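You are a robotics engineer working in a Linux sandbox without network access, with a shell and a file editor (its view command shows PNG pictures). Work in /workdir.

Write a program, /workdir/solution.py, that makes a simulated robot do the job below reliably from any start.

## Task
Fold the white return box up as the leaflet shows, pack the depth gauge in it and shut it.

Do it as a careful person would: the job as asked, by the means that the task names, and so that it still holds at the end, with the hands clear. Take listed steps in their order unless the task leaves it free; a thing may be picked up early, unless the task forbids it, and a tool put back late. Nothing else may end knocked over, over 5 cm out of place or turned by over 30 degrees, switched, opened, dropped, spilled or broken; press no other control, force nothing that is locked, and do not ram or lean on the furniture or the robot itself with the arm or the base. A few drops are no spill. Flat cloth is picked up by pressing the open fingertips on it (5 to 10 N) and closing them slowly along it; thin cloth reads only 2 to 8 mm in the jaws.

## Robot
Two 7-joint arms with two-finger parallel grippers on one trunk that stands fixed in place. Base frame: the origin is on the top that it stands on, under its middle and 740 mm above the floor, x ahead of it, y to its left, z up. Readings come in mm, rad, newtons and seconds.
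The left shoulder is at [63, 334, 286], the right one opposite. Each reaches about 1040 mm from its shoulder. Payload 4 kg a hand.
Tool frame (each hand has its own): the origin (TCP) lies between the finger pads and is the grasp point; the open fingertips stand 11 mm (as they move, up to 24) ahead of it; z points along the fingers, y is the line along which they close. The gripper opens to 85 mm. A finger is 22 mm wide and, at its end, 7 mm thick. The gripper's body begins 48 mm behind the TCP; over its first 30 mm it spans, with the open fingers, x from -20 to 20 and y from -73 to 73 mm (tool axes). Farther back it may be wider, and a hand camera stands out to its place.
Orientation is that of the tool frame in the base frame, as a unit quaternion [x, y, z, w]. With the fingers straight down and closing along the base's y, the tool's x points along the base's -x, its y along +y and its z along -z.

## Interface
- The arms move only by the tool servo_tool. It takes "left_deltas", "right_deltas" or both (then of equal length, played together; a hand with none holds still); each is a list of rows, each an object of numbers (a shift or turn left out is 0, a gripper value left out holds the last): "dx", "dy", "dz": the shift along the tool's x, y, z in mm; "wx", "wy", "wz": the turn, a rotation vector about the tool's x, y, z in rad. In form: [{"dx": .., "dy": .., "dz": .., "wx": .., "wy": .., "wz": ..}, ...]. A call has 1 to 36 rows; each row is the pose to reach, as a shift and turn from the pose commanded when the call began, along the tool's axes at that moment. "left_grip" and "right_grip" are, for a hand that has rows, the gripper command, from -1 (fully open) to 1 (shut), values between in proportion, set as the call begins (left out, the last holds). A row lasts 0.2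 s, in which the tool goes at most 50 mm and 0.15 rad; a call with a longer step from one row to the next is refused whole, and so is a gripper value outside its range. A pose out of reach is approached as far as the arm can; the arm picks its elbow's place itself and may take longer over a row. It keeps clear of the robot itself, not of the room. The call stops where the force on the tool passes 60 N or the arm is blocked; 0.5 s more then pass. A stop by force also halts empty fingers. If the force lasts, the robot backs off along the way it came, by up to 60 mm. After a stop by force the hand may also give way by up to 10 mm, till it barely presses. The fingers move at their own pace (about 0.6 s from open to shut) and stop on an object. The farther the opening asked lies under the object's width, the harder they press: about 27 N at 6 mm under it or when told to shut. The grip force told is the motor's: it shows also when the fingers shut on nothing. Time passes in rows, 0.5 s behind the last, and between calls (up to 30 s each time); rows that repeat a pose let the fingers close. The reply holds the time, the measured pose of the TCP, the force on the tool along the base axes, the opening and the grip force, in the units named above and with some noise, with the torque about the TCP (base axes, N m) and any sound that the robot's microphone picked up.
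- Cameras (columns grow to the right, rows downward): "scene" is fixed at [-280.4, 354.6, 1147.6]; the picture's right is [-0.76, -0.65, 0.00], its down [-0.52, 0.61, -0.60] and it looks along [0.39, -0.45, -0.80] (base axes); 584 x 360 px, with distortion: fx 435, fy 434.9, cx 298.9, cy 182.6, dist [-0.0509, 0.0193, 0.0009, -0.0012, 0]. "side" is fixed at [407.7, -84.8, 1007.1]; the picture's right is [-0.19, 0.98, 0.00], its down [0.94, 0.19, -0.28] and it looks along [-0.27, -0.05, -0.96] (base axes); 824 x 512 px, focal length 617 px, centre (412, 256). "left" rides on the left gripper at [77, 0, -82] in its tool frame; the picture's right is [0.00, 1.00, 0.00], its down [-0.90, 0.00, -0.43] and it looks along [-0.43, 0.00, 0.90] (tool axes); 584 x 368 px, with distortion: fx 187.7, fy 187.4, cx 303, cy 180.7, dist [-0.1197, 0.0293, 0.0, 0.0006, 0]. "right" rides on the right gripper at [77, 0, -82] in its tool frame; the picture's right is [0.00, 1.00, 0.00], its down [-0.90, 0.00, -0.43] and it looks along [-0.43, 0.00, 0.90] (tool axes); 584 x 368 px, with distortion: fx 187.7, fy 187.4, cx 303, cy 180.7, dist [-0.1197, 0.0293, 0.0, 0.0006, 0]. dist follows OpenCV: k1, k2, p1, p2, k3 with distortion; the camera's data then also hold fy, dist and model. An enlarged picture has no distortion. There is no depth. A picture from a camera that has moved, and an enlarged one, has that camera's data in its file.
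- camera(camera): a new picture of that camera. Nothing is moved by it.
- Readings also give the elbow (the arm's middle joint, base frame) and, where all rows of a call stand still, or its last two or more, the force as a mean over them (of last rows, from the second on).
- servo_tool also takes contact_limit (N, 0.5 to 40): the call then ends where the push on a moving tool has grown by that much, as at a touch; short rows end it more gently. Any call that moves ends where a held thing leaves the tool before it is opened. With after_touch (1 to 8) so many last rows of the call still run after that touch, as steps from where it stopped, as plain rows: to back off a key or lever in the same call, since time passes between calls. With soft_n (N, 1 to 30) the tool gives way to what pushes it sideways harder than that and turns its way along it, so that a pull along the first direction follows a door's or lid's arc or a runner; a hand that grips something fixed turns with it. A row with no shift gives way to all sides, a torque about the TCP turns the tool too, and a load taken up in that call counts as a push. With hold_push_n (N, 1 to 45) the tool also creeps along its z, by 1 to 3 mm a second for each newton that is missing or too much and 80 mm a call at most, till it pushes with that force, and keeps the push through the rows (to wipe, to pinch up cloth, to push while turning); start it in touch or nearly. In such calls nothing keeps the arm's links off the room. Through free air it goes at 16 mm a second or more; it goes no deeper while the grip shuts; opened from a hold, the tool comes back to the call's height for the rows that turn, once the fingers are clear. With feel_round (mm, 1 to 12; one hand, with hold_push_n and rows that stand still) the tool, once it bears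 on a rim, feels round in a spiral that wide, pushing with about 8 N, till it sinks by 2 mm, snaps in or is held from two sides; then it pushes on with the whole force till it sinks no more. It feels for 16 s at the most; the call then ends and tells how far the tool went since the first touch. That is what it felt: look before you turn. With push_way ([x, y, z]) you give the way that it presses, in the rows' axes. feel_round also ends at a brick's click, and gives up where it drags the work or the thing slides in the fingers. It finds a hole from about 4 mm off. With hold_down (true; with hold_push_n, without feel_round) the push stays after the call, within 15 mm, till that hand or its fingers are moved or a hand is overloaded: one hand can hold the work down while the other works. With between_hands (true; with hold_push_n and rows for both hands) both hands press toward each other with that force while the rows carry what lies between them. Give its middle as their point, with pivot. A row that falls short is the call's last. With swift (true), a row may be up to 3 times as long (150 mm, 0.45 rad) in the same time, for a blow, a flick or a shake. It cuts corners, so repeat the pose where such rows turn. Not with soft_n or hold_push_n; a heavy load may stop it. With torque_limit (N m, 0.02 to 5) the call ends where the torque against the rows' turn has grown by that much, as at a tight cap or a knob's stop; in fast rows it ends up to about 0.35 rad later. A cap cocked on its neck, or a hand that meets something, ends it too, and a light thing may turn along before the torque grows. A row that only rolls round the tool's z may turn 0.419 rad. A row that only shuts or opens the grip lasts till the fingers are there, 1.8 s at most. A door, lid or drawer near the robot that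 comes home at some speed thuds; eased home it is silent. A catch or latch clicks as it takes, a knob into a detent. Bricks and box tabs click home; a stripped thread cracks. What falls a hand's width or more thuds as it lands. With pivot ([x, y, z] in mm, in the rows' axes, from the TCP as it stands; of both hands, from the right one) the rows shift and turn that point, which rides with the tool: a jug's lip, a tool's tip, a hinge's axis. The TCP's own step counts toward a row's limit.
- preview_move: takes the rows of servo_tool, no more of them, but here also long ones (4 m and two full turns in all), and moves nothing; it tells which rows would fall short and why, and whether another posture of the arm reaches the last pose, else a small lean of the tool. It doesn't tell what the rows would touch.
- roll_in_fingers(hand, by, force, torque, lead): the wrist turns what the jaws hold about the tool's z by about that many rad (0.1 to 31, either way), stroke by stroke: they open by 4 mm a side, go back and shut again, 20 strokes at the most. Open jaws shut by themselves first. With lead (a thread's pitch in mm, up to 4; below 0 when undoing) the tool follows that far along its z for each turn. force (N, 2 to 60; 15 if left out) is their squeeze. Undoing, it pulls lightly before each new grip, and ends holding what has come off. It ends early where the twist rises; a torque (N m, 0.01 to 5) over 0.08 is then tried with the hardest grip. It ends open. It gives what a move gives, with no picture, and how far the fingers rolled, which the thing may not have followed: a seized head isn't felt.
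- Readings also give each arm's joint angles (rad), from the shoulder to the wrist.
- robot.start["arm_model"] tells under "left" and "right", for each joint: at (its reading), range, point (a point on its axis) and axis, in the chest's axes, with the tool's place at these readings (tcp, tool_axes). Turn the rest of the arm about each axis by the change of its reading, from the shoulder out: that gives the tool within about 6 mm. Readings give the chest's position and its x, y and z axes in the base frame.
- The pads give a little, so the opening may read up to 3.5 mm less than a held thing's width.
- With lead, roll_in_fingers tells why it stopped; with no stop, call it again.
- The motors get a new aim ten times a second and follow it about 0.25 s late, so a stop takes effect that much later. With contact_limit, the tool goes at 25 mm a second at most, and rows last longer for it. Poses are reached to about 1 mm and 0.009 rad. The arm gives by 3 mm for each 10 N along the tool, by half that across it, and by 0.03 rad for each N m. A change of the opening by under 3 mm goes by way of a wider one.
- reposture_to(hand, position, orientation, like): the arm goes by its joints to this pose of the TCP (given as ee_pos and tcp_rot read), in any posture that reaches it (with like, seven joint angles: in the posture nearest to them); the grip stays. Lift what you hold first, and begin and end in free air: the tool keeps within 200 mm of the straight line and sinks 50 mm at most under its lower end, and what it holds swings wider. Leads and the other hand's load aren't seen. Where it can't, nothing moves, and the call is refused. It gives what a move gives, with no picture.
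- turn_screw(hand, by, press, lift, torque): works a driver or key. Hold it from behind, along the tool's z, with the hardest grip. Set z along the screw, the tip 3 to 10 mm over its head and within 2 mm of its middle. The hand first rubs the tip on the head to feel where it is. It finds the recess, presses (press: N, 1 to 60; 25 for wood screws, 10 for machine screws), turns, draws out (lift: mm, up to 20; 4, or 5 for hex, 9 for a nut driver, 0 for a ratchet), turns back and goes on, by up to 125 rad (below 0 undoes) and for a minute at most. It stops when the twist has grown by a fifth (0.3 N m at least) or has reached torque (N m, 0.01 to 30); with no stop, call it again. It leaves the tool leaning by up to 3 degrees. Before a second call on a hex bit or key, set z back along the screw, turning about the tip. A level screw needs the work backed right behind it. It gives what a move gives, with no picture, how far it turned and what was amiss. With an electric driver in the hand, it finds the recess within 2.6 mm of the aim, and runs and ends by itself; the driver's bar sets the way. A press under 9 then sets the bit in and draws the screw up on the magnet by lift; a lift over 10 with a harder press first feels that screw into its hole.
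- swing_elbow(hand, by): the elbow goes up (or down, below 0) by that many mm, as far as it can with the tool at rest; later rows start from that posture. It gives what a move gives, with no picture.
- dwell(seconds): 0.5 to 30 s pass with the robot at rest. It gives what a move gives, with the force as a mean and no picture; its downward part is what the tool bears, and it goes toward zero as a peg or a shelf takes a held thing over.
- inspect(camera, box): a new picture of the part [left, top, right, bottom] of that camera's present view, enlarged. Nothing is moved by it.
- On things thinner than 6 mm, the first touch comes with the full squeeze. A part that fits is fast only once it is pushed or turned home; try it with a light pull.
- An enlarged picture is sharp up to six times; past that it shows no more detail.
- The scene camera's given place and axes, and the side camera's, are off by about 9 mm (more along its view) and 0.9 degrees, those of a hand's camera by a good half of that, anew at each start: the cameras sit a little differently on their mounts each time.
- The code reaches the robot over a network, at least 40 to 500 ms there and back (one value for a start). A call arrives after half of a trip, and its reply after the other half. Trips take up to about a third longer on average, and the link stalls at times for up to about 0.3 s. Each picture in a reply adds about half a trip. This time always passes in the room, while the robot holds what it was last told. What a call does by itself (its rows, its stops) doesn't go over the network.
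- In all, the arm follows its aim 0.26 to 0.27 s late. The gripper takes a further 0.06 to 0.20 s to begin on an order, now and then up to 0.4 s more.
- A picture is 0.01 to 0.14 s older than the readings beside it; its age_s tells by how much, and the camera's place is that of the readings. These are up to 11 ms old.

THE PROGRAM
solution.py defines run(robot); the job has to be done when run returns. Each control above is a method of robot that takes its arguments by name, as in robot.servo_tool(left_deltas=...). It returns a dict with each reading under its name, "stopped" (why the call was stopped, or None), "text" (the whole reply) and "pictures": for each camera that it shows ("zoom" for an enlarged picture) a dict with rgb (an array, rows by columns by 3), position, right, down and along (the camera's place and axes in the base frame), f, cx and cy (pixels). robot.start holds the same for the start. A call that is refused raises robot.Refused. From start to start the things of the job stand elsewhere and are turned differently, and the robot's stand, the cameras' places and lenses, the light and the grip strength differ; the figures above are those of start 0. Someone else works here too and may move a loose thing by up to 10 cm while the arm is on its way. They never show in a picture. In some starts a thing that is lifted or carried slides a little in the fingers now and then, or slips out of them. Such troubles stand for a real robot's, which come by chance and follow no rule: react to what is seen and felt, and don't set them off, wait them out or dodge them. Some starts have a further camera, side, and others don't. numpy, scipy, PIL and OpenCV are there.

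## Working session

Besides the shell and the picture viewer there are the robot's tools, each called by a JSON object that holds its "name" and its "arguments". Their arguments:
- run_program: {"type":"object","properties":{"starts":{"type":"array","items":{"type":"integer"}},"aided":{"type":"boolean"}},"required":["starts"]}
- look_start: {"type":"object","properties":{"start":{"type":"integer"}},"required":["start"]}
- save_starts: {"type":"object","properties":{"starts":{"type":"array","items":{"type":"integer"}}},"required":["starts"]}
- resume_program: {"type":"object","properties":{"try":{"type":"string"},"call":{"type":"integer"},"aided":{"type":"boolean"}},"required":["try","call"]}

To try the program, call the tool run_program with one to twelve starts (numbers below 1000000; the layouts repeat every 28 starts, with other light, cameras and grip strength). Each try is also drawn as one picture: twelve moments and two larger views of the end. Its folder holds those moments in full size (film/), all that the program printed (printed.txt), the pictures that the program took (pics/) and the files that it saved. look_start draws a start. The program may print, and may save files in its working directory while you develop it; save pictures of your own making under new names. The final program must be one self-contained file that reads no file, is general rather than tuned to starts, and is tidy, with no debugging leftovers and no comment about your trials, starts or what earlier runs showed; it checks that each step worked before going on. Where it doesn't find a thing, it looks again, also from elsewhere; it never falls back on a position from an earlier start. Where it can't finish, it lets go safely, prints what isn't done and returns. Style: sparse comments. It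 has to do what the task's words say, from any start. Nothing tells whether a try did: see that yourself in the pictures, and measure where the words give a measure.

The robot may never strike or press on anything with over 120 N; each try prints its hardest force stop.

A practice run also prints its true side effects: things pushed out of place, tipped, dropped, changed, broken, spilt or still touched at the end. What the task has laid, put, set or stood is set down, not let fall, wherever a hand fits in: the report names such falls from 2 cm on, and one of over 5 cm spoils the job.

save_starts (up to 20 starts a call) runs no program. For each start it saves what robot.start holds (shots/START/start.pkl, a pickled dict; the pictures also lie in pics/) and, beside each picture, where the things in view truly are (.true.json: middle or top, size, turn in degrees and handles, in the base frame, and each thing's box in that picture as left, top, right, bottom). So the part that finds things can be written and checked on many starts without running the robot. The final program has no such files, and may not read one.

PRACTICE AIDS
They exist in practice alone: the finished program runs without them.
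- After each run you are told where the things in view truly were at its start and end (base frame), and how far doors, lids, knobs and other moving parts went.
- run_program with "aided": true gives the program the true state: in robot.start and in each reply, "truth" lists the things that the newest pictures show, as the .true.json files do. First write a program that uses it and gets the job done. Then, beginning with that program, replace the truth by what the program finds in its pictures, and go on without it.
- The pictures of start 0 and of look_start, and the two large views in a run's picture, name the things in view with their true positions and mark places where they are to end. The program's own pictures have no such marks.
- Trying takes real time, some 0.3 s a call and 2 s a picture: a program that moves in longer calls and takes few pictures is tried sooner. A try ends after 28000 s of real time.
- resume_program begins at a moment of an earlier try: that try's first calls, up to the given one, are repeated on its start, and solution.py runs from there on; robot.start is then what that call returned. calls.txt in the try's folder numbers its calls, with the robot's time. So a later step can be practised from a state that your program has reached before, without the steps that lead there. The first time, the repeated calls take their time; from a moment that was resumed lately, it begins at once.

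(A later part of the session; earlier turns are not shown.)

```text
truly, parts that move: white return box right front ear turns from 90 (shut) to 0 (open) degrees: -0 at the start, -59.2 to 147.9 on the way, 89.5 at the end; white return box right side turns from 90 (shut) to 0 (open) degrees: 0 at the start, -0.1 to 155.5 on the way, 89.4 at the end; white return box right lid wing turns from 90 (shut) to 0 (open) degrees: 0 at the start, 0 to 109.8 on the way, 87 at the end; white return box lid flap turns from 90 (shut) to 0 (open) degrees: 0 at the start, 0 to 125.7 on the way, 88.9 at the end; white return box right back ear turns from 90 (shut) to 0 (open) degrees: 0 at the start, -59.2 to 153.1 on the way, 90 at the end; white return box inner wall turns from 90 (shut) to 0 (open) degrees: 0 at the start, 0 to 111 on the way, 94.8 at the end; white return box wall top turns from 90 (shut) to 0 (open) degrees: -0 at the start, -0 to 136.2 on the way, 84.1 at the end; white return box front wall turns from 90 (shut) to 0 (open) degrees: -0 at the start, -0.1 to 90.7 on the way, 89.2 at the end
The box is folded, packed and shut.

start 2027: the program ran to its end; ended at 1218 s after 545 calls; force stops 0; side effects: none; picture: runs/092_start2027/film.png
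truly, at the start (base frame, mm): white return box middle [240.0, -339.0, 2.0], turned -57.0 degrees; depth gauge middle [477.0, -412.0, 10.0], turned 79.0 degrees; white return box inside top [242.0, -338.0, 3.0], turned -57.0 degrees; white return box right back ear middle [363.0, -378.0, 2.0], turned to 0.0 degrees (shut 90.0, open 0.0); white return box right lid wing middle [424.0, -327.0, 2.0], turned to 0.0 degrees (shut 90.0, open 0.0); white return box right side middle [296.0, -423.0, 2.0], turned to 0.0 degrees (shut 90.0, open 0.0); leaflet middle [531.0, -110.0, 133.0], turned -44.0 degrees; white return box right front ear middle [227.0, -468.0, 2.0], turned to -0.0 degrees (shut 90.0, open 0.0); white return box back wall middle [308.0, -294.0, 2.0], turned to -0.0 degrees (shut 90.0, open 0.0); white return box lid middle [371.0, -252.0, 2.0], turned to -0.0 degrees (shut 90.0, open 0.0); white return box left lid wing middle [323.0, -174.0, 2.0], turned to 0.0 degrees (shut 90.0, open 0.0); white return box lid flap middle [431.0, -212.0, 2.0], turned to 0.0 degrees (shut 90.0, open 0.0); white return box front wall middle [172.0, -383.0, 2.0], turned to -0.0 degrees (shut 90.0, open 0.0); white return box left back ear middle [252.0, -210.0, 2.0], turned to 0.0 degrees (shut 90.0, open 0.0); white return box wall top middle [153.0, -396.0, 2.0], turned to -0.0 degrees (shut 90.0, open 0.0); white return box inner wall middle [134.0, -408.0, 2.0], turned to 0.0 degrees (shut 90.0, open 0.0)
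truly, at the end (base frame, mm): white return box middle [386.0, -398.0, 2.0], turned 139.0 degrees; depth gauge middle [384.0, -398.0, 13.0], turned 141.0 degrees; white return box inside top [385.0, -399.0, 3.0], turned 139.0 degrees; white return box lid middle [383.0, -401.0, 38.0], turned to 91.6 degrees (shut 90.0, open 0.0); white return box wall top middle [424.0, -353.0, 41.0], turned to 83.2 degrees (shut 90.0, open 0.0); white return box back wall middle [346.0, -445.0, 21.0], turned to 90.5 degrees (shut 90.0, open 0.0); white return box inner wall middle [421.0, -356.0, 22.0], turned to 95.7 degrees (shut 90.0, open 0.0); white return box lid flap middle [419.0, -359.0, 21.0], turned to 88.7 degrees (shut 90.0, open 0.0); white return box front wall middle [426.0, -351.0, 21.0], turned to 89.2 degrees (shut 90.0, open 0.0); white return box right lid wing middle [325.0, -349.0, 24.0], turned to 87.0 degrees (shut 90.0, open 0.0); white return box left lid wing middle [443.0, -451.0, 24.0], turned to 87.0 degrees (shut 90.0, open 0.0); white return box right back ear middle [303.0, -403.0, 21.0], turned to 89.8 degrees (shut 90.0, open 0.0); white return box left back ear middle [393.0, -481.0, 21.0], turned to 89.8 degrees (shut 90.0, open 0.0); white return box right side middle [324.0, -345.0, 21.0], turned to 89.3 degrees (shut 90.0, open 0.0); white return box left side middle [448.0, -451.0, 21.0], turned to 89.2 degrees (shut 90.0, open 0.0); white return box right front ear middle [380.0, -316.0, 21.0], turned to 89.5 degrees (shut 90.0, open 0.0)
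truly, parts that move: white return box right back ear turns from 90 (shut) to 0 (open) degrees: 0 at the start, -47.6 to 152.5 on the way, 89.8 at the end; white return box right lid wing turns from 90 (shut) to 0 (open) degrees: 0 at the start, 0 to 109.5 on the way, 87 at the end; white return box right side turns from 90 (shut) to 0 (open) degrees: 0 at the start, 0 to 152.1 on the way, 89.3 at the end; white return box right front ear turns from 90 (shut) to 0 (open) degrees: -0 at the start, -47.6 to 153 on the way, 89.5 at the end; white return box back wall turns from 90 (shut) to 0 (open) degrees: -0 at the start, -0.2 to 90.7 on the way, 90.5 at the end; white return box lid turns from 90 (shut) to 0 (open) degrees: -0 at the start, -0.4 to 91.6 on the way, 91.6 at the end; white return box left lid wing turns from 90 (shut) to 0 (open) degrees: 0 at the start, 0 to 114.2 on the way, 87 at the end; white return box lid flap turns from 90 (shut) to 0 (open) degrees: 0 at the start, 0 to 124.4 on the way, 88.7 at the end
The box is folded, packed and shut.

start 2030: the program ran to its end; ended at 1180 s after 542 calls; force stops 0; side effects: none; picture: runs/092_start2030/film.png
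truly, at the start (base frame, mm): white return box middle [257.0, -402.0, 2.0], turned 19.0 degrees; depth gauge middle [533.0, -582.0, 10.0], turned 10.0 degrees; white return box inside top [256.0, -400.0, 3.0], turned 19.0 degrees; leaflet middle [458.0, -96.0, 133.0], turned -37.0 degrees; white return box inner wall middle [298.0, -522.0, 2.0], turned to 0.0 degrees (shut 90.0, open 0.0); white return box wall top middle [291.0, -500.0, 2.0], turned to -0.0 degrees (shut 90.0, open 0.0); white return box right front ear middle [379.0, -447.0, 2.0], turned to -0.0 degrees (shut 90.0, open 0.0); white return box front wall middle [283.0, -479.0, 2.0], turned to -0.0 degrees (shut 90.0, open 0.0); white return box right lid wing middle [291.0, -221.0, 2.0], turned to 0.0 degrees (shut 90.0, open 0.0); white return box right side middle [352.0, -369.0, 2.0], turned to 0.0 degrees (shut 90.0, open 0.0); white return box left front ear middle [188.0, -513.0, 2.0], turned to -0.0 degrees (shut 90.0, open 0.0); white return box right back ear middle [326.0, -293.0, 2.0], turned to 0.0 degrees (shut 90.0, open 0.0); white return box left side middle [161.0, -435.0, 2.0], turned to 0.0 degrees (shut 90.0, open 0.0); white return box lid flap middle [182.0, -186.0, 2.0], turned to 0.0 degrees (shut 90.0, open 0.0)
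truly, at the end (base frame, mm): white return box middle [351.0, -325.0, 2.0], turned 59.0 degrees; depth gauge middle [356.0, -326.0, 13.0], turned -128.0 degrees; white return box inside top [349.0, -324.0, 3.0], turned 59.0 degrees; white return box lid middle [347.0, -322.0, 39.0], turned to 91.3 degrees (shut 90.0, open 0.0); white return box wall top middle [401.0, -355.0, 41.0], turned to 84.9 degrees (shut 90.0, open 0.0); white return box back wall middle [298.0, -293.0, 21.0], turned to 90.6 degrees (shut 90.0, open 0.0); white return box lid flap middle [395.0, -351.0, 22.0], turned to 89.1 degrees (shut 90.0, open 0.0); white return box inner wall middle [397.0, -353.0, 22.0], turned to 94.0 degrees (shut 90.0, open 0.0); white return box front wall middle [403.0, -357.0, 21.0], turned to 89.2 degrees (shut 90.0, open 0.0); white return box right lid wing middle [389.0, -257.0, 24.0], turned to 87.0 degrees (shut 90.0, open 0.0); white return box left lid wing middle [308.0, -390.0, 24.0], turned to 87.1 degrees (shut 90.0, open 0.0); white return box right back ear middle [332.0, -243.0, 21.0], turned to 90.0 degrees (shut 90.0, open 0.0); white return box right side middle [393.0, -255.0, 21.0], turned to 89.1 degrees (shut 90.0, open 0.0); white return box left side middle [308.0, -394.0, 21.0], turned to 89.8 degrees (shut 90.0, open 0.0); white return box left front ear middle [371.0, -404.0, 21.0], turned to 89.5 degrees (shut 90.0, open 0.0); leaflet middle [458.0, -96.0, 133.0], turned -37.0 degrees
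truly, parts that move: white return box inner wall turns from 90 (shut) to 0 (open) degrees: 0 at the start, 0 to 111.5 on the way, 94 at the end; white return box wall top turns from 90 (shut) to 0 (open) degrees: -0 at the start, -0.1 to 140.9 on the way, 84.9 at the end; white return box right front ear turns from 90 (shut) to 0 (open) degrees: -0 at the start, -54 to 151.8 on the way, 89.5 at the end; white return box front wall turns from 90 (shut) to 0 (open) degrees: -0 at the start, -0.1 to 90.7 on the way, 89.2 at the end; white return box right lid wing turns from 90 (shut) to 0 (open) degrees: 0 at the start, 0 to 107.7 on the way, 87 at the end; white return box right side turns from 90 (shut) to 0 (open) degrees: 0 at the start, 0 to 154 on the way, 89.1 at the end; white return box left front ear turns from 90 (shut) to 0 (open) degrees: -0 at the start, -69.5 to 150 on the way, 89.5 at the end; white return box right back ear turns from 90 (shut) to 0 (open) degrees: 0 at the start, -53.9 to 148.9 on the way, 90 at the end
The box is folded, packed and shut.

start 2032: the program ran to its end; ended at 1398 s after 645 calls; force stops 0; side effects: none; picture: runs/092_start2032/film.png
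truly, at the start (base frame, mm): white return box middle [368.0, 405.0, 2.0], turned -56.0 degrees; depth gauge middle [50.0, 154.0, 10.0], turned 60.0 degrees; white return box inside top [369.0, 406.0, 3.0], turned -56.0 degrees; leaflet middle [518.0, 186.0, 133.0], turned -132.0 degrees; white return box left back ear middle [379.0, 534.0, 2.0], turned to 0.0 degrees (shut 90.0, open 0.0); white return box right front ear middle [355.0, 276.0, 2.0], turned to -0.0 degrees (shut 90.0, open 0.0); white return box left side middle [312.0, 490.0, 2.0], turned to 0.0 degrees (shut 90.0, open 0.0); white return box back wall middle [436.0, 450.0, 2.0], turned to -0.0 degrees (shut 90.0, open 0.0); white return box left lid wing middle [450.0, 570.0, 2.0], turned to 0.0 degrees (shut 90.0, open 0.0); white return box lid middle [499.0, 492.0, 2.0], turned to -0.0 degrees (shut 90.0, open 0.0); white return box left front ear middle [243.0, 444.0, 2.0], turned to -0.0 degrees (shut 90.0, open 0.0); white return box right side middle [424.0, 321.0, 2.0], turned to 0.0 degrees (shut 90.0, open 0.0); white return box front wall middle [300.0, 360.0, 2.0], turned to -0.0 degrees (shut 90.0, open 0.0); white return box right back ear middle [491.0, 366.0, 2.0], turned to 0.0 degrees (shut 90.0, open 0.0); white return box wall top middle [281.0, 348.0, 2.0], turned to -0.0 degrees (shut 90.0, open 0.0); white return box lid flap middle [559.0, 532.0, 2.0], turned to 0.0 degrees (shut 90.0, open 0.0)
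truly, at the end (base frame, mm): white return box middle [340.0, 319.0, 2.0], turned 119.0 degrees; depth gauge middle [341.0, 318.0, 13.0], turned -60.0 degrees; white return box inside top [339.0, 318.0, 3.0], turned 119.0 degrees; white return box lid middle [336.0, 317.0, 40.0], turned to 90.4 degrees (shut 90.0, open 0.0); white return box wall top middle [392.0, 347.0, 40.0], turned to 92.3 degrees (shut 90.0, open 0.0); white return box lid flap middle [385.0, 344.0, 24.0], turned to 89.7 degrees (shut 90.0, open 0.0); white return box inner wall middle [388.0, 345.0, 21.0], turned to 86.6 degrees (shut 90.0, open 0.0); white return box back wall middle [286.0, 290.0, 21.0], turned to 90.1 degrees (shut 90.0, open 0.0); white return box front wall middle [395.0, 349.0, 21.0], turned to 89.2 degrees (shut 90.0, open 0.0); white return box left lid wing middle [375.0, 250.0, 26.0], turned to 87.0 degrees (shut 90.0, open 0.0); white return box right lid wing middle [301.0, 386.0, 26.0], turned to 87.0 degrees (shut 90.0, open 0.0); white return box left back ear middle [318.0, 239.0, 21.0], turned to 89.6 degrees (shut 90.0, open 0.0); white return box left side middle [380.0, 247.0, 21.0], turned to 89.2 degrees (shut 90.0, open 0.0); white return box right back ear middle [261.0, 343.0, 21.0], turned to 89.6 degrees (shut 90.0, open 0.0); white return box right side middle [301.0, 391.0, 21.0], turned to 89.2 degrees (shut 90.0, open 0.0); white return box left front ear middle [419.0, 297.0, 21.0], turned to 89.5 degrees (shut 90.0, open 0.0)
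truly, parts that move: white return box left back ear turns from 90 (shut) to 0 (open) degrees: 0 at the start, -66.2 to 151.7 on the way, 89.6 at the end; white return box right front ear turns from 90 (shut) to 0 (open) degrees: -0 at the start, -35.5 to 149.9 on the way, 89.5 at the end; white return box left side turns from 90 (shut) to 0 (open) degrees: 0 at the start, 0 to 157.6 on the way, 89.2 at the end; white return box back wall turns from 90 (shut) to 0 (open) degrees: -0 at the start, -0.2 to 90.7 on the way, 90.1 at the end; white return box left lid wing turns from 90 (shut) to 0 (open) degrees: 0 at the start, 0 to 113.3 on the way, 87 at the end; white return box lid turns from 90 (shut) to 0 (open) degrees: -0 at the start, -0.7 to 90.4 on the way, 90.4 at the end; white return box left front ear turns from 90 (shut) to 0 (open) degrees: -0 at the start, -66.3 to 149.7 on the way, 89.5 at the end; white return box right side turns from 90 (shut) to 0 (open) degrees: 0 at the start, 0 to 148.9 on the way, 89.2 at the end
flap and lid: the flap stands on the wall
The box is folded, packed and shut.

start 2035: the program ran to its end; ended at 969 s after 439 calls; force stops 0; side effects: none; picture: runs/092_start2035/film.png
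truly, at the start (base frame, mm): white return box middle [159.0, -108.0, 2.0], turned 52.0 degrees; depth gauge middle [152.0, 104.0, 10.0], turned -115.0 degrees; white return box inside top [158.0, -107.0, 3.0], turned 52.0 degrees; white return box right front ear middle [286.0, -79.0, 2.0], turned to -0.0 degrees (shut 90.0, open 0.0); white return box inner wall middle [259.0, -186.0, 2.0], turned to 0.0 degrees (shut 90.0, open 0.0); white return box right side middle [221.0, -28.0, 2.0], turned to 0.0 degrees (shut 90.0, open 0.0); white return box wall top middle [241.0, -172.0, 2.0], turned to -0.0 degrees (shut 90.0, open 0.0); white return box front wall middle [223.0, -158.0, 2.0], turned to -0.0 degrees (shut 90.0, open 0.0); white return box right back ear middle [158.0, 21.0, 2.0], turned to 0.0 degrees (shut 90.0, open 0.0); white return box left front ear middle [161.0, -238.0, 2.0], turned to -0.0 degrees (shut 90.0, open 0.0); white return box right lid wing middle [90.0, 63.0, 2.0], turned to 0.0 degrees (shut 90.0, open 0.0)
truly, at the end (base frame, mm): white return box middle [298.0, 4.0, 2.0], turned -160.0 degrees; depth gauge middle [296.0, 5.0, 13.0], turned 19.0 degrees; white return box inside top [298.0, 3.0, 3.0], turned -160.0 degrees; white return box lid middle [299.0, 0.0, 38.0], turned to 91.9 degrees (shut 90.0, open 0.0); white return box wall top middle [278.0, 59.0, 41.0], turned to 83.4 degrees (shut 90.0, open 0.0); white return box back wall middle [319.0, -53.0, 21.0], turned to 90.6 degrees (shut 90.0, open 0.0); white return box inner wall middle [279.0, 56.0, 22.0], turned to 95.4 degrees (shut 90.0, open 0.0); white return box lid flap middle [280.0, 53.0, 20.0], turned to 88.5 degrees (shut 90.0, open 0.0); white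 return box front wall middle [277.0, 62.0, 21.0], turned to 89.2 degrees (shut 90.0, open 0.0); white return box left lid wing middle [372.0, 28.0, 24.0], turned to 87.0 degrees (shut 90.0, open 0.0); white return box right lid wing middle [226.0, -25.0, 24.0], turned to 87.0 degrees (shut 90.0, open 0.0); white return box left back ear middle [374.0, -30.0, 21.0], turned to 90.0 degrees (shut 90.0, open 0.0); white return box right back ear middle [262.0, -71.0, 21.0], turned to 90.0 degrees (shut 90.0, open 0.0); white return box left side middle [375.0, 32.0, 21.0], turned to 89.2 degrees (shut 90.0, open 0.0); white return box right side middle [221.0, -24.0, 21.0], turned to 89.2 degrees (shut 90.0, open 0.0); white return box left front ear middle [332.0, 79.0, 21.0], turned to 89.5 degrees (shut 90.0, open 0.0)
truly, parts that move: white return box right front ear turns from 90 (shut) to 0 (open) degrees: -0 at the start, -65.4 to 148.3 on the way, 89.5 at the end; white return box inner wall turns from 90 (shut) to 0 (open) degrees: 0 at the start, 0 to 107.3 on the way, 95.4 at the end; white return box right side turns from 90 (shut) to 0 (open) degrees: 0 at the start, -0.1 to 157.3 on the way, 89.2 at the end; white return box wall top turns from 90 (shut) to 0 (open) degrees: -0 at the start, -0 to 137.6 on the way, 83.4 at the end; white return box front wall turns from 90 (shut) to 0 (open) degrees: -0 at the start, -0 to 90.7 on the way, 89.2 at the end; white return box right back ear turns from 90 (shut) to 0 (open) degrees: 0 at the start, -65.4 to 151.6 on the way, 90 at the end; white return box left front ear turns from 90 (shut) to 0 (open) degrees: -0 at the start, -69.7 to 148.8 on the way, 89.5 at the end; white return box right lid wing turns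 from 90 (shut) to 0 (open) degrees: 0 at the start, 0 to 107.8 on the way, 87 at the end
The box is folded, packed and shut.

start 2036: the program ran to its end; ended at 897 s after 427 calls; force stops 0; side effects: none; picture: runs/092_start2036/film.png
truly, at the start (base frame, mm): white return box middle [494.0, 324.0, 2.0], turned 138.0 degrees; depth gauge middle [735.0, 380.0, 10.0], turned 127.0 degrees; white return box inside top [492.0, 323.0, 3.0], turned 138.0 degrees; leaflet middle [299.0, 518.0, 133.0], turned 27.0 degrees; white return box right front ear middle [474.0, 453.0, 2.0], turned to -0.0 degrees (shut 90.0, open 0.0); white return box inner wall middle [578.0, 418.0, 2.0], turned to 0.0 degrees (shut 90.0, open 0.0); white return box right side middle [418.0, 392.0, 2.0], turned to 0.0 degrees (shut 90.0, open 0.0); white return box wall top middle [563.0, 401.0, 2.0], turned to -0.0 degrees (shut 90.0, open 0.0); white return box front wall middle [548.0, 384.0, 2.0], turned to -0.0 degrees (shut 90.0, open 0.0); white return box lid flap middle [340.0, 154.0, 2.0], turned to 0.0 degrees (shut 90.0, open 0.0); white return box left lid wing middle [455.0, 144.0, 2.0], turned to 0.0 degrees (shut 90.0, open 0.0); white return box right back ear middle [365.0, 332.0, 2.0], turned to 0.0 degrees (shut 90.0, open 0.0); white return box lid middle [388.0, 207.0, 2.0], turned to -0.0 degrees (shut 90.0, open 0.0); white return box left front ear middle [624.0, 318.0, 2.0], turned to -0.0 degrees (shut 90.0, open 0.0); white return box left back ear middle [515.0, 197.0, 2.0], turned to 0.0 degrees (shut 90.0, open 0.0); white return box back wall middle [439.0, 264.0, 2.0], turned to -0.0 degrees (shut 90.0, open 0.0)
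truly, at the end (base frame, mm): white return box middle [416.0, 163.0, 2.0], turned -150.0 degrees; depth gauge middle [411.0, 163.0, 13.0], turned -150.0 degrees; white return box inside top [417.0, 162.0, 3.0], turned -150.0 degrees; white return box lid middle [419.0, 159.0, 40.0], turned to 90.3 degrees (shut 90.0, open 0.0); white return box wall top middle [387.0, 214.0, 41.0], turned to 82.4 degrees (shut 90.0, open 0.0); white return box lid flap middle [390.0, 208.0, 23.0], turned to 90.1 degrees (shut 90.0, open 0.0); white return box back wall middle [447.0, 110.0, 21.0], turned to 90.6 degrees (shut 90.0, open 0.0); white return box inner wall middle [389.0, 210.0, 22.0], turned to 96.5 degrees (shut 90.0, open 0.0); white return box right lid wing middle [350.0, 122.0, 25.0], turned to 86.9 degrees (shut 90.0, open 0.0); white return box left lid wing middle [485.0, 200.0, 25.0], turned to 86.9 degrees (shut 90.0, open 0.0); white return box front wall middle [385.0, 216.0, 21.0], turned to 89.3 degrees (shut 90.0, open 0.0); white return box right back ear middle [394.0, 83.0, 21.0], turned to 90.0 degrees (shut 90.0, open 0.0); white return box left back ear middle [497.0, 143.0, 21.0], turned to 90.0 degrees (shut 90.0, open 0.0); white return box right side middle [346.0, 122.0, 21.0], turned to 88.9 degrees (shut 90.0, open 0.0); white return box left side middle [487.0, 204.0, 21.0], turned to 88.9 degrees (shut 90.0, open 0.0); white return box right front ear middle [337.0, 184.0, 21.0], turned to 89.5 degrees (shut 90.0, open 0.0)
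truly, parts that move: white return box right front ear turns from 90 (shut) to 0 (open) degrees: -0 at the start, -49.1 to 148.8 on the way, 89.5 at the end; white return box inner wall turns from 90 (shut) to 0 (open) degrees: 0 at the start, -0.7 to 109.6 on the way, 96.5 at the end; white return box right side turns from 90 (shut) to 0 (open) degrees: 0 at the start, 0 to 152.6 on the way, 88.9 at the end; white return box wall top turns from 90 (shut) to 0 (open) degrees: -0 at the start, -0 to 135.5 on the way, 82.4 at the end; white return box front wall turns from 90 (shut) to 0 (open) degrees: -0 at the start, -0 to 90.7 on the way, 89.3 at the end; white return box lid flap turns from 90 (shut) to 0 (open) degrees: 0 at the start, -0.1 to 126.1 on the way, 90.1 at the end; white return box left lid wing turns from 90 (shut) to 0 (open) degrees: 0 at the start, 0 to 110.7 on the way, 86.9 at the end; white return box right back ear turns from 90 (shut) to 0 (open) degrees: 0 at the start, -49.1 to 151.7 on the way, 90 at the end
The box is folded, packed and shut.

start 2037: the program ran to its end; ended at 985 s after 480 calls; force stops 0; side effects: none; picture: runs/092_start2037/film.png
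truly, at the start (base frame, mm): white return box middle [211.0, -120.0, 2.0], turned 62.0 degrees; depth gauge middle [298.0, 75.0, 10.0], turned 51.0 degrees; white return box inside top [210.0, -119.0, 3.0], turned 62.0 degrees; white return box inner wall middle [323.0, -180.0, 2.0], turned to 0.0 degrees (shut 90.0, open 0.0); white return box left front ear middle [236.0, -248.0, 2.0], turned to -0.0 degrees (shut 90.0, open 0.0); white return box wall top middle [303.0, -169.0, 2.0], turned to -0.0 degrees (shut 90.0, open 0.0); white return box front wall middle [283.0, -159.0, 2.0], turned to -0.0 degrees (shut 90.0, open 0.0); white return box right front ear middle [332.0, -70.0, 2.0], turned to -0.0 degrees (shut 90.0, open 0.0); white return box right side middle [259.0, -31.0, 2.0], turned to 0.0 degrees (shut 90.0, open 0.0); white return box left side middle [163.0, -209.0, 2.0], turned to 0.0 degrees (shut 90.0, open 0.0)
truly, at the end (base frame, mm): white return box middle [295.0, 9.0, 2.0], turned -11.0 degrees; depth gauge middle [292.0, 4.0, 13.0], turned -11.0 degrees; white return box inside top [295.0, 11.0, 3.0], turned -11.0 degrees; white return box lid middle [296.0, 13.0, 39.0], turned to 91.3 degrees (shut 90.0, open 0.0); white return box wall top middle [284.0, -49.0, 41.0], turned to 84.3 degrees (shut 90.0, open 0.0); white return box back wall middle [306.0, 69.0, 21.0], turned to 90.6 degrees (shut 90.0, open 0.0); white return box lid flap middle [286.0, -42.0, 22.0], turned to 89.1 degrees (shut 90.0, open 0.0); white return box inner wall middle [285.0, -45.0, 22.0], turned to 94.6 degrees (shut 90.0, open 0.0); white return box right lid wing middle [372.0, -3.0, 24.0], turned to 87.0 degrees (shut 90.0, open 0.0); white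 return box front wall middle [284.0, -52.0, 21.0], turned to 89.2 degrees (shut 90.0, open 0.0); white return box left lid wing middle [219.0, 26.0, 24.0], turned to 87.0 degrees (shut 90.0, open 0.0); white return box right back ear middle [364.0, 55.0, 21.0], turned to 90.0 degrees (shut 90.0, open 0.0); white return box left back ear middle [247.0, 77.0, 21.0], turned to 90.0 degrees (shut 90.0, open 0.0); white return box right side middle [375.0, -6.0, 21.0], turned to 89.1 degrees (shut 90.0, open 0.0); white return box left side middle [214.0, 24.0, 21.0], turned to 89.1 degrees (shut 90.0, open 0.0); white return box right front ear middle [341.0, -59.0, 21.0], turned to 89.5 degrees (shut 90.0, open 0.0)
truly, parts that move: white return box inner wall turns from 90 (shut) to 0 (open) degrees: 0 at the start, 0 to 109.4 on the way, 94.6 at the end; white return box left front ear turns from 90 (shut) to 0 (open) degrees: -0 at the start, -73 to 150 on the way, 89.5 at the end; white return box wall top turns from 90 (shut) to 0 (open) degrees: -0 at the start, -0 to 140.8 on the way, 84.3 at the end; white return box front wall turns from 90 (shut) to 0 (open) degrees: -0 at the start, -0.1 to 90.7 on the way, 89.2 at the end; white return box right front ear turns from 90 (shut) to 0 (open) degrees: -0 at the start, -69.5 to 147.5 on the way, 89.5 at the end; white return box right side turns from 90 (shut) to 0 (open) degrees: 0 at the start, 0 to 158.3 on the way, 89.1 at the end; white return box left side turns from 90 (shut) to 0 (open) degrees: 0 at the start, 0 to 159.2 on the way, 89.1 at the end; white return box left back ear turns from 90 (shut) to 0 (open) degrees: 0 at the start, -72.9 to 149.7 on the way, 90 at the end
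The box is folded, packed and shut.

start 2040: the program ran to its end; ended at 946 s after 462 calls; force stops 0; side effects: none; picture: runs/092_start2040/film.png
truly, at the start (base frame, mm): white return box middle [196.0, -158.0, 2.0], turned 33.0 degrees; depth gauge middle [259.0, 37.0, 10.0], turned -77.0 degrees; white return box inside top [195.0, -156.0, 3.0], turned 33.0 degrees; white return box right front ear middle [325.0, -172.0, 2.0], turned to -0.0 degrees (shut 90.0, open 0.0); white return box right side middle [281.0, -103.0, 2.0], turned to 0.0 degrees (shut 90.0, open 0.0); white return box inner wall middle [265.0, -264.0, 2.0], turned to -0.0 degrees (shut 90.0, open 0.0); white return box right back ear middle [236.0, -35.0, 2.0], turned to 0.0 degrees (shut 90.0, open 0.0); white return box wall top middle [252.0, -245.0, 2.0], turned to -0.0 degrees (shut 90.0, open 0.0)
truly, at the end (base frame, mm): white return box middle [377.0, 126.0, 2.0], turned -160.0 degrees; depth gauge middle [376.0, 125.0, 13.0], turned 20.0 degrees; white return box inside top [377.0, 125.0, 3.0], turned -160.0 degrees; white return box lid middle [378.0, 122.0, 39.0], turned to 91.0 degrees (shut 90.0, open 0.0); white return box wall top middle [357.0, 181.0, 41.0], turned to 84.2 degrees (shut 90.0, open 0.0); white return box lid flap middle [359.0, 175.0, 22.0], turned to 89.4 degrees (shut 90.0, open 0.0); white return box back wall middle [398.0, 69.0, 21.0], turned to 90.6 degrees (shut 90.0, open 0.0); white return box inner wall middle [358.0, 178.0, 22.0], turned to 94.7 degrees (shut 90.0, open 0.0); white return box left lid wing middle [451.0, 151.0, 25.0], turned to 87.0 degrees (shut 90.0, open 0.0); white return box front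 wall middle [355.0, 185.0, 21.0], turned to 89.2 degrees (shut 90.0, open 0.0); white return box right lid wing middle [304.0, 98.0, 25.0], turned to 87.0 degrees (shut 90.0, open 0.0); white return box left back ear middle [452.0, 92.0, 21.0], turned to 90.0 degrees (shut 90.0, open 0.0); white return box left side middle [453.0, 154.0, 21.0], turned to 89.1 degrees (shut 90.0, open 0.0); white return box right back ear middle [341.0, 51.0, 21.0], turned to 90.0 degrees (shut 90.0, open 0.0); white return box right side middle [300.0, 98.0, 21.0], turned to 89.1 degrees (shut 90.0, open 0.0); white return box left front ear middle [411.0, 201.0, 21.0], turned to 89.5 degrees (shut 90.0, open 0.0)
truly, parts that move: white return box right front ear turns from 90 (shut) to 0 (open) degrees: -0 at the start, -38.8 to 149.7 on the way, 89.5 at the end; white return box right side turns from 90 (shut) to 0 (open) degrees: 0 at the start, 0 to 149.7 on the way, 89.1 at the end; white return box inner wall turns from 90 (shut) to 0 (open) degrees: -0 at the start, -0 to 109 on the way, 94.7 at the end; white return box right back ear turns from 90 (shut) to 0 (open) degrees: 0 at the start, -38.8 to 149.4 on the way, 90 at the end; white return box wall top turns from 90 (shut) to 0 (open) degrees: -0 at the start, -0 to 139 on the way, 84.2 at the end; white return box right lid wing turns from 90 (shut) to 0 (open) degrees: 0 at the start, 0 to 107.9 on the way, 87 at the end; white return box front wall turns from 90 (shut) to 0 (open) degrees: -0 at the start, -0.1 to 90.8 on the way, 89.2 at the end; white return box left front ear turns from 90 (shut) to 0 (open) degrees: -0 at the start, -64.3 to 152.6 on the way, 89.5 at the end
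The box is folded, packed and shut.

start 2031: the program ran to its end; ended at 1542 s after 635 calls; force stops 0; side effects: none; picture: runs/092_start2031/film.png
truly, at the start (base frame, mm): white return box middle [88.0, -169.0, 2.0], turned 177.0 degrees; depth gauge middle [59.0, 173.0, 10.0], turned 70.0 degrees; white return box inside top [88.0, -170.0, 3.0], turned 177.0 degrees; white return box left front ear middle [193.0, -91.0, 2.0], turned to -0.0 degrees (shut 90.0, open 0.0); white return box left side middle [190.0, -173.0, 2.0], turned to 0.0 degrees (shut 90.0, open 0.0); white return box left back ear middle [186.0, -253.0, 2.0], turned to 0.0 degrees (shut 90.0, open 0.0); white return box inner wall middle [94.0, -42.0, 2.0], turned to 0.0 degrees (shut 90.0, open 0.0); white return box wall top middle [93.0, -64.0, 2.0], turned to -0.0 degrees (shut 90.0, open 0.0); white return box front wall middle [92.0, -87.0, 2.0], turned to -0.0 degrees (shut 90.0, open 0.0); white return box left lid wing middle [173.0, -332.0, 2.0], turned to 0.0 degrees (shut 90.0, open 0.0); white return box back wall middle [85.0, -250.0, 2.0], turned to -0.0 degrees (shut 90.0, open 0.0)
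truly, at the end (base frame, mm): white return box middle [177.0, 33.0, 2.0], turned -30.0 degrees; depth gauge middle [172.0, 28.0, 13.0], turned -30.0 degrees; white return box inside top [177.0, 35.0, 3.0], turned -30.0 degrees; white return box lid middle [179.0, 37.0, 38.0], turned to 92.1 degrees (shut 90.0, open 0.0); white return box wall top middle [147.0, -17.0, 41.0], turned to 86.3 degrees (shut 90.0, open 0.0); white return box back wall middle [208.0, 86.0, 21.0], turned to 90.0 degrees (shut 90.0, open 0.0); white return box lid flap middle [151.0, -11.0, 21.0], turned to 88.1 degrees (shut 90.0, open 0.0); white return box inner wall middle [149.0, -14.0, 22.0], turned to 92.7 degrees (shut 90.0, open 0.0); white return box left lid wing middle [111.0, 75.0, 24.0], turned to 87.1 degrees (shut 90.0, open 0.0); white return box front wall middle [145.0, -20.0, 21.0], turned to 89.2 degrees (shut 90.0, open 0.0); white return box right lid wing middle [245.0, -4.0, 24.0], turned to 87.1 degrees (shut 90.0, open 0.0); white return box left back ear middle [155.0, 114.0, 21.0], turned to 89.5 degrees (shut 90.0, open 0.0); white return box right back ear middle [257.0, 54.0, 21.0], turned to 89.5 degrees (shut 90.0, open 0.0); white return box left side middle [106.0, 74.0, 21.0], turned to 89.3 degrees (shut 90.0, open 0.0); white return box right side middle [247.0, -8.0, 21.0], turned to 89.7 degrees (shut 90.0, open 0.0); white return box left front ear middle [97.0, 12.0, 21.0], turned to 89.5 degrees (shut 90.0, open 0.0)
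truly, parts that move: white return box left front ear turns from 90 (shut) to 0 (open) degrees: -0 at the start, -41.4 to 149.7 on the way, 89.5 at the end; white return box left side turns from 90 (shut) to 0 (open) degrees: 0 at the start, 0 to 150.5 on the way, 89.3 at the end; white return box left back ear turns from 90 (shut) to 0 (open) degrees: 0 at the start, -41.3 to 152.6 on the way, 89.5 at the end; white return box inner wall turns from 90 (shut) to 0 (open) degrees: 0 at the start, 0 to 108.9 on the way, 92.7 at the end; white return box wall top turns from 90 (shut) to 0 (open) degrees: -0 at the start, -0 to 139.9 on the way, 86.3 at the end; white return box front wall turns from 90 (shut) to 0 (open) degrees: -0 at the start, -0 to 90.7 on the way, 89.2 at the end; white return box left lid wing turns from 90 (shut) to 0 (open) degrees: 0 at the start, 0 to 113.5 on the way, 87.1 at the end; white return box back wall turns from 90 (shut) to 0 (open) degrees: -0 at the start, -0.3 to 90.7 on the way, 90 at the end
right ears: a pose was out of reach
The box is folded, packed and shut.

start 2038: the program ran to its end; ended at 1560 s after 625 calls; force stops 0; side effects: none; picture: runs/092_start2038/film.png
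truly, at the start (base frame, mm): white return box middle [93.0, -181.0, 2.0], turned 158.0 degrees; depth gauge middle [150.0, 147.0, 10.0], turned -38.0 degrees; white return box inside top [93.0, -183.0, 3.0], turned 158.0 degrees; white return box left front ear middle [218.0, -142.0, 2.0], turned to -0.0 degrees (shut 90.0, open 0.0)
truly, at the end (base frame, mm): white return box middle [176.0, -90.0, 2.0], turned 8.0 degrees; depth gauge middle [176.0, -88.0, 13.0], turned -173.0 degrees; white return box inside top [176.0, -88.0, 3.0], turned 8.0 degrees; white return box wall top middle [184.0, -148.0, 41.0], turned to 83.8 degrees (shut 90.0, open 0.0); white return box lid middle [175.0, -85.0, 37.0], turned to 93.0 degrees (shut 90.0, open 0.0); white return box front wall middle [184.0, -151.0, 21.0], turned to 89.2 degrees (shut 90.0, open 0.0); white return box inner wall middle [183.0, -144.0, 22.0], turned to 95.0 degrees (shut 90.0, open 0.0); white return box lid flap middle [183.0, -140.0, 19.0], turned to 87.2 degrees (shut 90.0, open 0.0); white return box back wall middle [168.0, -29.0, 21.0], turned to 90.4 degrees (shut 90.0, open 0.0); white return box right front ear middle [241.0, -140.0, 21.0], turned to 89.5 degrees (shut 90.0, open 0.0); white return box left front ear middle [127.0, -155.0, 21.0], turned to 89.5 degrees (shut 90.0, open 0.0); white return box right lid wing middle [253.0, -76.0, 23.0], turned to 87.1 degrees (shut 90.0, open 0.0); white return box right back ear middle [227.0, -24.0, 21.0], turned to 89.7 degrees (shut 90.0, open 0.0); white return box left lid wing middle [99.0, -97.0, 23.0], turned to 87.1 degrees (shut 90.0, open 0.0); white return box right side middle [257.0, -79.0, 21.0], turned to 89.4 degrees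 (shut 90.0, open 0.0); white return box left back ear middle [109.0, -40.0, 21.0], turned to 89.7 degrees (shut 90.0, open 0.0)
truly, parts that move: white return box left front ear turns from 90 (shut) to 0 (open) degrees: -0 at the start, -31.5 to 146.7 on the way, 89.5 at the end; white return box left side turns from 90 (shut) to 0 (open) degrees: 0 at the start, 0 to 147.8 on the way, 89.5 at the end; white return box left back ear turns from 90 (shut) to 0 (open) degrees: 0 at the start, -31.4 to 145.1 on the way, 89.7 at the end; white return box front wall turns from 90 (shut) to 0 (open) degrees: -0 at the start, -0 to 90.8 on the way, 89.2 at the end; white return box wall top turns from 90 (shut) to 0 (open) degrees: -0 at the start, -0 to 137.3 on the way, 83.8 at the end; white return box inner wall turns from 90 (shut) to 0 (open) degrees: 0 at the start, 0 to 106.6 on the way, 95 at the end; white return box left lid wing turns from 90 (shut) to 0 (open) degrees: 0 at the start, 0 to 116.4 on the way, 87.1 at the end; white return box back wall turns from 90 (shut) to 0 (open) degrees: -0 at the start, -0.2 to 90.7 on the way, 90.4 at the end
The box is folded, packed and shut.
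```

```bash
cd /workdir && cat src/[a-f]_*.py > solution.py && python3 -c "import solution" && wc solution.py && awk 'length>120' solution.py | wc -l && grep -n "open(\|pickle\|dbg\|truth" solution.py | head -20; python3 -m pyflakes solution.py 2>&1 | head
```

```text
 1843 11342 91018 solution.py
0
python3.13: No module named pyflakes
```

{"name": "run_program", "arguments": {"starts": [3000,3001,3002,3003,3004,3005,3006,3007,3008,3009,3010,3011]}}

```text
start 3000: the program ran to its end; ended at 1062 s after 457 calls; force stops 0; side effects: none; picture: runs/093_start3000/film.png
truly, at the start (base frame, mm): white return box middle [253.0, -36.0, 2.0], turned 101.0 degrees; depth gauge middle [195.0, 183.0, 10.0], turned 16.0 degrees; white return box inside top [251.0, -36.0, 3.0], turned 101.0 degrees; white return box left front ear middle [353.0, -119.0, 2.0], turned to -0.0 degrees (shut 90.0, open 0.0); white return box inner wall middle [377.0, -11.0, 2.0], turned to -0.0 degrees (shut 90.0, open 0.0); white return box wall top middle [355.0, -15.0, 2.0], turned to -0.0 degrees (shut 90.0, open 0.0); white return box front wall middle [332.0, -20.0, 2.0], turned to -0.0 degrees (shut 90.0, open 0.0); white return box left side middle [273.0, -135.0, 2.0], turned to 0.0 degrees (shut 90.0, open 0.0); white return box right front ear middle [314.0, 79.0, 2.0], turned to -0.0 degrees (shut 90.0, open 0.0); white return box left back ear middle [194.0, -151.0, 2.0], turned to 0.0 degrees (shut 90.0, open 0.0); white return box right side middle [233.0, 63.0, 2.0], turned to 0.0 degrees (shut 90.0, open 0.0); white return box back wall middle [173.0, -52.0, 2.0], turned to -0.0 degrees (shut 90.0, open 0.0); white return box right back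 ear middle [154.0, 47.0, 2.0], turned to 0.0 degrees (shut 90.0, open 0.0); white return box left lid wing middle [114.0, -157.0, 2.0], turned to 0.0 degrees (shut 90.0, open 0.0)
truly, at the end (base frame, mm): white return box middle [256.0, 41.0, 2.0], turned -20.0 degrees; depth gauge middle [257.0, 38.0, 13.0], turned 160.0 degrees; white return box inside top [257.0, 42.0, 3.0], turned -20.0 degrees; white return box lid middle [258.0, 45.0, 38.0], turned to 92.1 degrees (shut 90.0, open 0.0); white return box wall top middle [236.0, -14.0, 41.0], turned to 88.5 degrees (shut 90.0, open 0.0); white return box inner wall middle [237.0, -11.0, 22.0], turned to 90.4 degrees (shut 90.0, open 0.0); white return box back wall middle [277.0, 98.0, 21.0], turned to 90.6 degrees (shut 90.0, open 0.0); white return box lid flap middle [238.0, -8.0, 20.0], turned to 88.2 degrees (shut 90.0, open 0.0); white return box front wall middle [234.0, -17.0, 21.0], turned to 89.2 degrees (shut 90.0, open 0.0); white return box left lid wing middle [184.0, 70.0, 24.0], turned to 87.1 degrees (shut 90.0, open 0.0); white return box right lid wing middle [330.0, 16.0, 23.0], turned to 87.0 degrees (shut 90.0, open 0.0); white return box right back ear middle [332.0, 75.0, 21.0], turned to 90.0 degrees (shut 90.0, open 0.0); white return box left back ear middle [221.0, 116.0, 21.0], turned to 90.0 degrees (shut 90.0, open 0.0); white return box left side middle [179.0, 69.0, 21.0], turned to 89.5 degrees (shut 90.0, open 0.0); white return box right side middle [333.0, 12.0, 21.0], turned to 89.3 degrees (shut 90.0, open 0.0); white return box right front ear middle [290.0, -34.0, 21.0], turned to 89.5 degrees (shut 90.0, open 0.0)
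truly, parts that move: white return box left front ear turns from 90 (shut) to 0 (open) degrees: -0 at the start, -66.8 to 151.7 on the way, 89.5 at the end; white return box inner wall turns from 90 (shut) to 0 (open) degrees: -0 at the start, -0 to 107.5 on the way, 90.4 at the end; white return box wall top turns from 90 (shut) to 0 (open) degrees: -0 at the start, -0 to 141.2 on the way, 88.5 at the end; white return box front wall turns from 90 (shut) to 0 (open) degrees: -0 at the start, -0 to 90.9 on the way, 89.2 at the end; white return box left side turns from 90 (shut) to 0 (open) degrees: 0 at the start, 0 to 157.7 on the way, 89.5 at the end; white return box right front ear turns from 90 (shut) to 0 (open) degrees: -0 at the start, -70.7 to 148.5 on the way, 89.5 at the end; white return box left back ear turns from 90 (shut) to 0 (open) degrees: 0 at the start, -66.7 to 152.7 on the way, 90 at the end; white return box right side turns from 90 (shut) to 0 (open) degrees: 0 at the start, -0.1 to 158.5 on the way, 89.3 at the end
The box is folded, packed and shut.

start 3001: the program ran to its end; ended at 905 s after 442 calls; force stops 0; side effects: none; picture: runs/093_start3001/film.png
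truly, at the start (base frame, mm): white return box middle [144.0, -106.0, 2.0], turned 93.0 degrees; depth gauge middle [183.0, 172.0, 10.0], turned 33.0 degrees; white return box inside top [142.0, -106.0, 3.0], turned 93.0 degrees; white return box left front ear middle [232.0, -202.0, 2.0], turned to -0.0 degrees (shut 90.0, open 0.0); white return box right front ear middle [221.0, 0.0, 2.0], turned to -0.0 degrees (shut 90.0, open 0.0); white return box inner wall middle [270.0, -99.0, 2.0], turned to 0.0 degrees (shut 90.0, open 0.0); white return box wall top middle [248.0, -100.0, 2.0], turned to -0.0 degrees (shut 90.0, open 0.0); white return box front wall middle [225.0, -101.0, 2.0], turned to -0.0 degrees (shut 90.0, open 0.0); white return box left side middle [149.0, -207.0, 2.0], turned to 0.0 degrees (shut 90.0, open 0.0); white return box right side middle [138.0, -4.0, 2.0], turned to 0.0 degrees (shut 90.0, open 0.0)
truly, at the end (base frame, mm): white return box middle [353.0, 127.0, 2.0], turned -159.0 degrees; depth gauge middle [357.0, 127.0, 13.0], turned 22.0 degrees; white return box inside top [353.0, 125.0, 3.0], turned -159.0 degrees; white return box lid middle [354.0, 123.0, 40.0], turned to 90.3 degrees (shut 90.0, open 0.0); white return box wall top middle [331.0, 181.0, 41.0], turned to 83.8 degrees (shut 90.0, open 0.0); white return box lid flap middle [334.0, 175.0, 23.0], turned to 90.0 degrees (shut 90.0, open 0.0); white return box back wall middle [375.0, 70.0, 21.0], turned to 90.6 degrees (shut 90.0, open 0.0); white return box inner wall middle [333.0, 178.0, 22.0], turned to 95.1 degrees (shut 90.0, open 0.0); white return box left lid wing middle [426.0, 153.0, 25.0], turned to 86.9 degrees (shut 90.0, open 0.0);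 white return box front wall middle [330.0, 185.0, 21.0], turned to 89.2 degrees (shut 90.0, open 0.0); white return box left back ear middle [429.0, 94.0, 21.0], turned to 90.0 degrees (shut 90.0, open 0.0); white return box left side middle [429.0, 157.0, 21.0], turned to 88.9 degrees (shut 90.0, open 0.0); white return box right side middle [276.0, 97.0, 21.0], turned to 88.9 degrees (shut 90.0, open 0.0); white return box left front ear middle [385.0, 202.0, 21.0], turned to 89.5 degrees (shut 90.0, open 0.0); white return box right front ear middle [278.0, 160.0, 21.0], turned to 89.5 degrees (shut 90.0, open 0.0)
truly, parts that move: white return box left front ear turns from 90 (shut) to 0 (open) degrees: -0 at the start, -67.3 to 149.5 on the way, 89.5 at the end; white return box right front ear turns from 90 (shut) to 0 (open) degrees: -0 at the start, -49.2 to 147 on the way, 89.5 at the end; white return box inner wall turns from 90 (shut) to 0 (open) degrees: 0 at the start, 0 to 109.6 on the way, 95.1 at the end; white return box wall top turns from 90 (shut) to 0 (open) degrees: -0 at the start, -0 to 139.3 on the way, 83.8 at the end; white return box front wall turns from 90 (shut) to 0 (open) degrees: -0 at the start, -0.1 to 90.7 on the way, 89.2 at the end; white return box left side turns from 90 (shut) to 0 (open) degrees: 0 at the start, 0 to 157.8 on the way, 88.9 at the end; white return box right side turns from 90 (shut) to 0 (open) degrees: 0 at the start, 0 to 152.6 on the way, 88.9 at the end; white return box left back ear turns from 90 (shut) to 0 (open) degrees: 0 at the start, -67.3 to 151.3 on the way, 90 at the end
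left side: the gauge is not in the fingers
The box is folded, packed and shut.

start 3002: the program ran to its end; ended at 951 s after 469 calls; force stops 0; side effects: none; picture: runs/093_start3002/film.png
truly, at the start (base frame, mm): white return box middle [269.0, -367.0, 2.0], turned -42.0 degrees; depth gauge middle [458.0, -470.0, 10.0], turned -96.0 degrees; white return box inside top [270.0, -366.0, 3.0], turned -42.0 degrees; leaflet middle [589.0, -150.0, 133.0], turned -39.0 degrees; white return box right side middle [344.0, -435.0, 2.0], turned to 0.0 degrees (shut 90.0, open 0.0); white return box lid flap middle [421.0, -196.0, 2.0], turned to 0.0 degrees (shut 90.0, open 0.0); white return box right back ear middle [398.0, -374.0, 2.0], turned to 0.0 degrees (shut 90.0, open 0.0); white return box right front ear middle [289.0, -496.0, 2.0], turned to -0.0 degrees (shut 90.0, open 0.0); white return box right lid wing middle [443.0, -309.0, 2.0], turned to 0.0 degrees (shut 90.0, open 0.0); white return box back wall middle [323.0, -307.0, 2.0], turned to -0.0 degrees (shut 90.0, open 0.0); white return box lid middle [373.0, -250.0, 2.0], turned to -0.0 degrees (shut 90.0, open 0.0); white return box front wall middle [215.0, -428.0, 2.0], turned to -0.0 degrees (shut 90.0, open 0.0); white return box wall top middle [200.0, -445.0, 2.0], turned to -0.0 degrees (shut 90.0, open 0.0); white return box left lid wing middle [307.0, -188.0, 2.0], turned to 0.0 degrees (shut 90.0, open 0.0); white return box inner wall middle [185.0, -462.0, 2.0], turned to 0.0 degrees (shut 90.0, open 0.0); white return box left side middle [193.0, -300.0, 2.0], turned to 0.0 degrees (shut 90.0, open 0.0)
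truly, at the end (base frame, mm): white return box middle [383.0, -403.0, 2.0], turned 138.0 degrees; depth gauge middle [385.0, -396.0, 13.0], turned 138.0 degrees; white return box inside top [382.0, -404.0, 3.0], turned 138.0 degrees; white return box lid middle [380.0, -406.0, 38.0], turned to 91.9 degrees (shut 90.0, open 0.0); white return box wall top middle [422.0, -359.0, 41.0], turned to 81.4 degrees (shut 90.0, open 0.0); white return box inner wall middle [420.0, -362.0, 22.0], turned to 97.4 degrees (shut 90.0, open 0.0); white return box back wall middle [343.0, -449.0, 21.0], turned to 90.6 degrees (shut 90.0, open 0.0); white return box lid flap middle [418.0, -364.0, 20.0], turned to 88.5 degrees (shut 90.0, open 0.0); white return box front wall middle [424.0, -357.0, 21.0], turned to 89.3 degrees (shut 90.0, open 0.0); white return box left lid wing middle [440.0, -457.0, 24.0], turned to 87.1 degrees (shut 90.0, open 0.0); white return box right lid wing middle [324.0, -353.0, 24.0], turned to 87.0 degrees (shut 90.0, open 0.0); white return box left back ear middle [389.0, -486.0, 21.0], turned to 90.0 degrees (shut 90.0, open 0.0); white return box left side middle [444.0, -457.0, 21.0], turned to 89.6 degrees (shut 90.0, open 0.0); white return box right back ear middle [300.0, -407.0, 21.0], turned to 90.0 degrees (shut 90.0, open 0.0); white return box right side middle [322.0, -348.0, 21.0], turned to 89.2 degrees (shut 90.0, open 0.0); white return box left front ear middle [465.0, -397.0, 21.0], turned to 89.5 degrees (shut 90.0, open 0.0)
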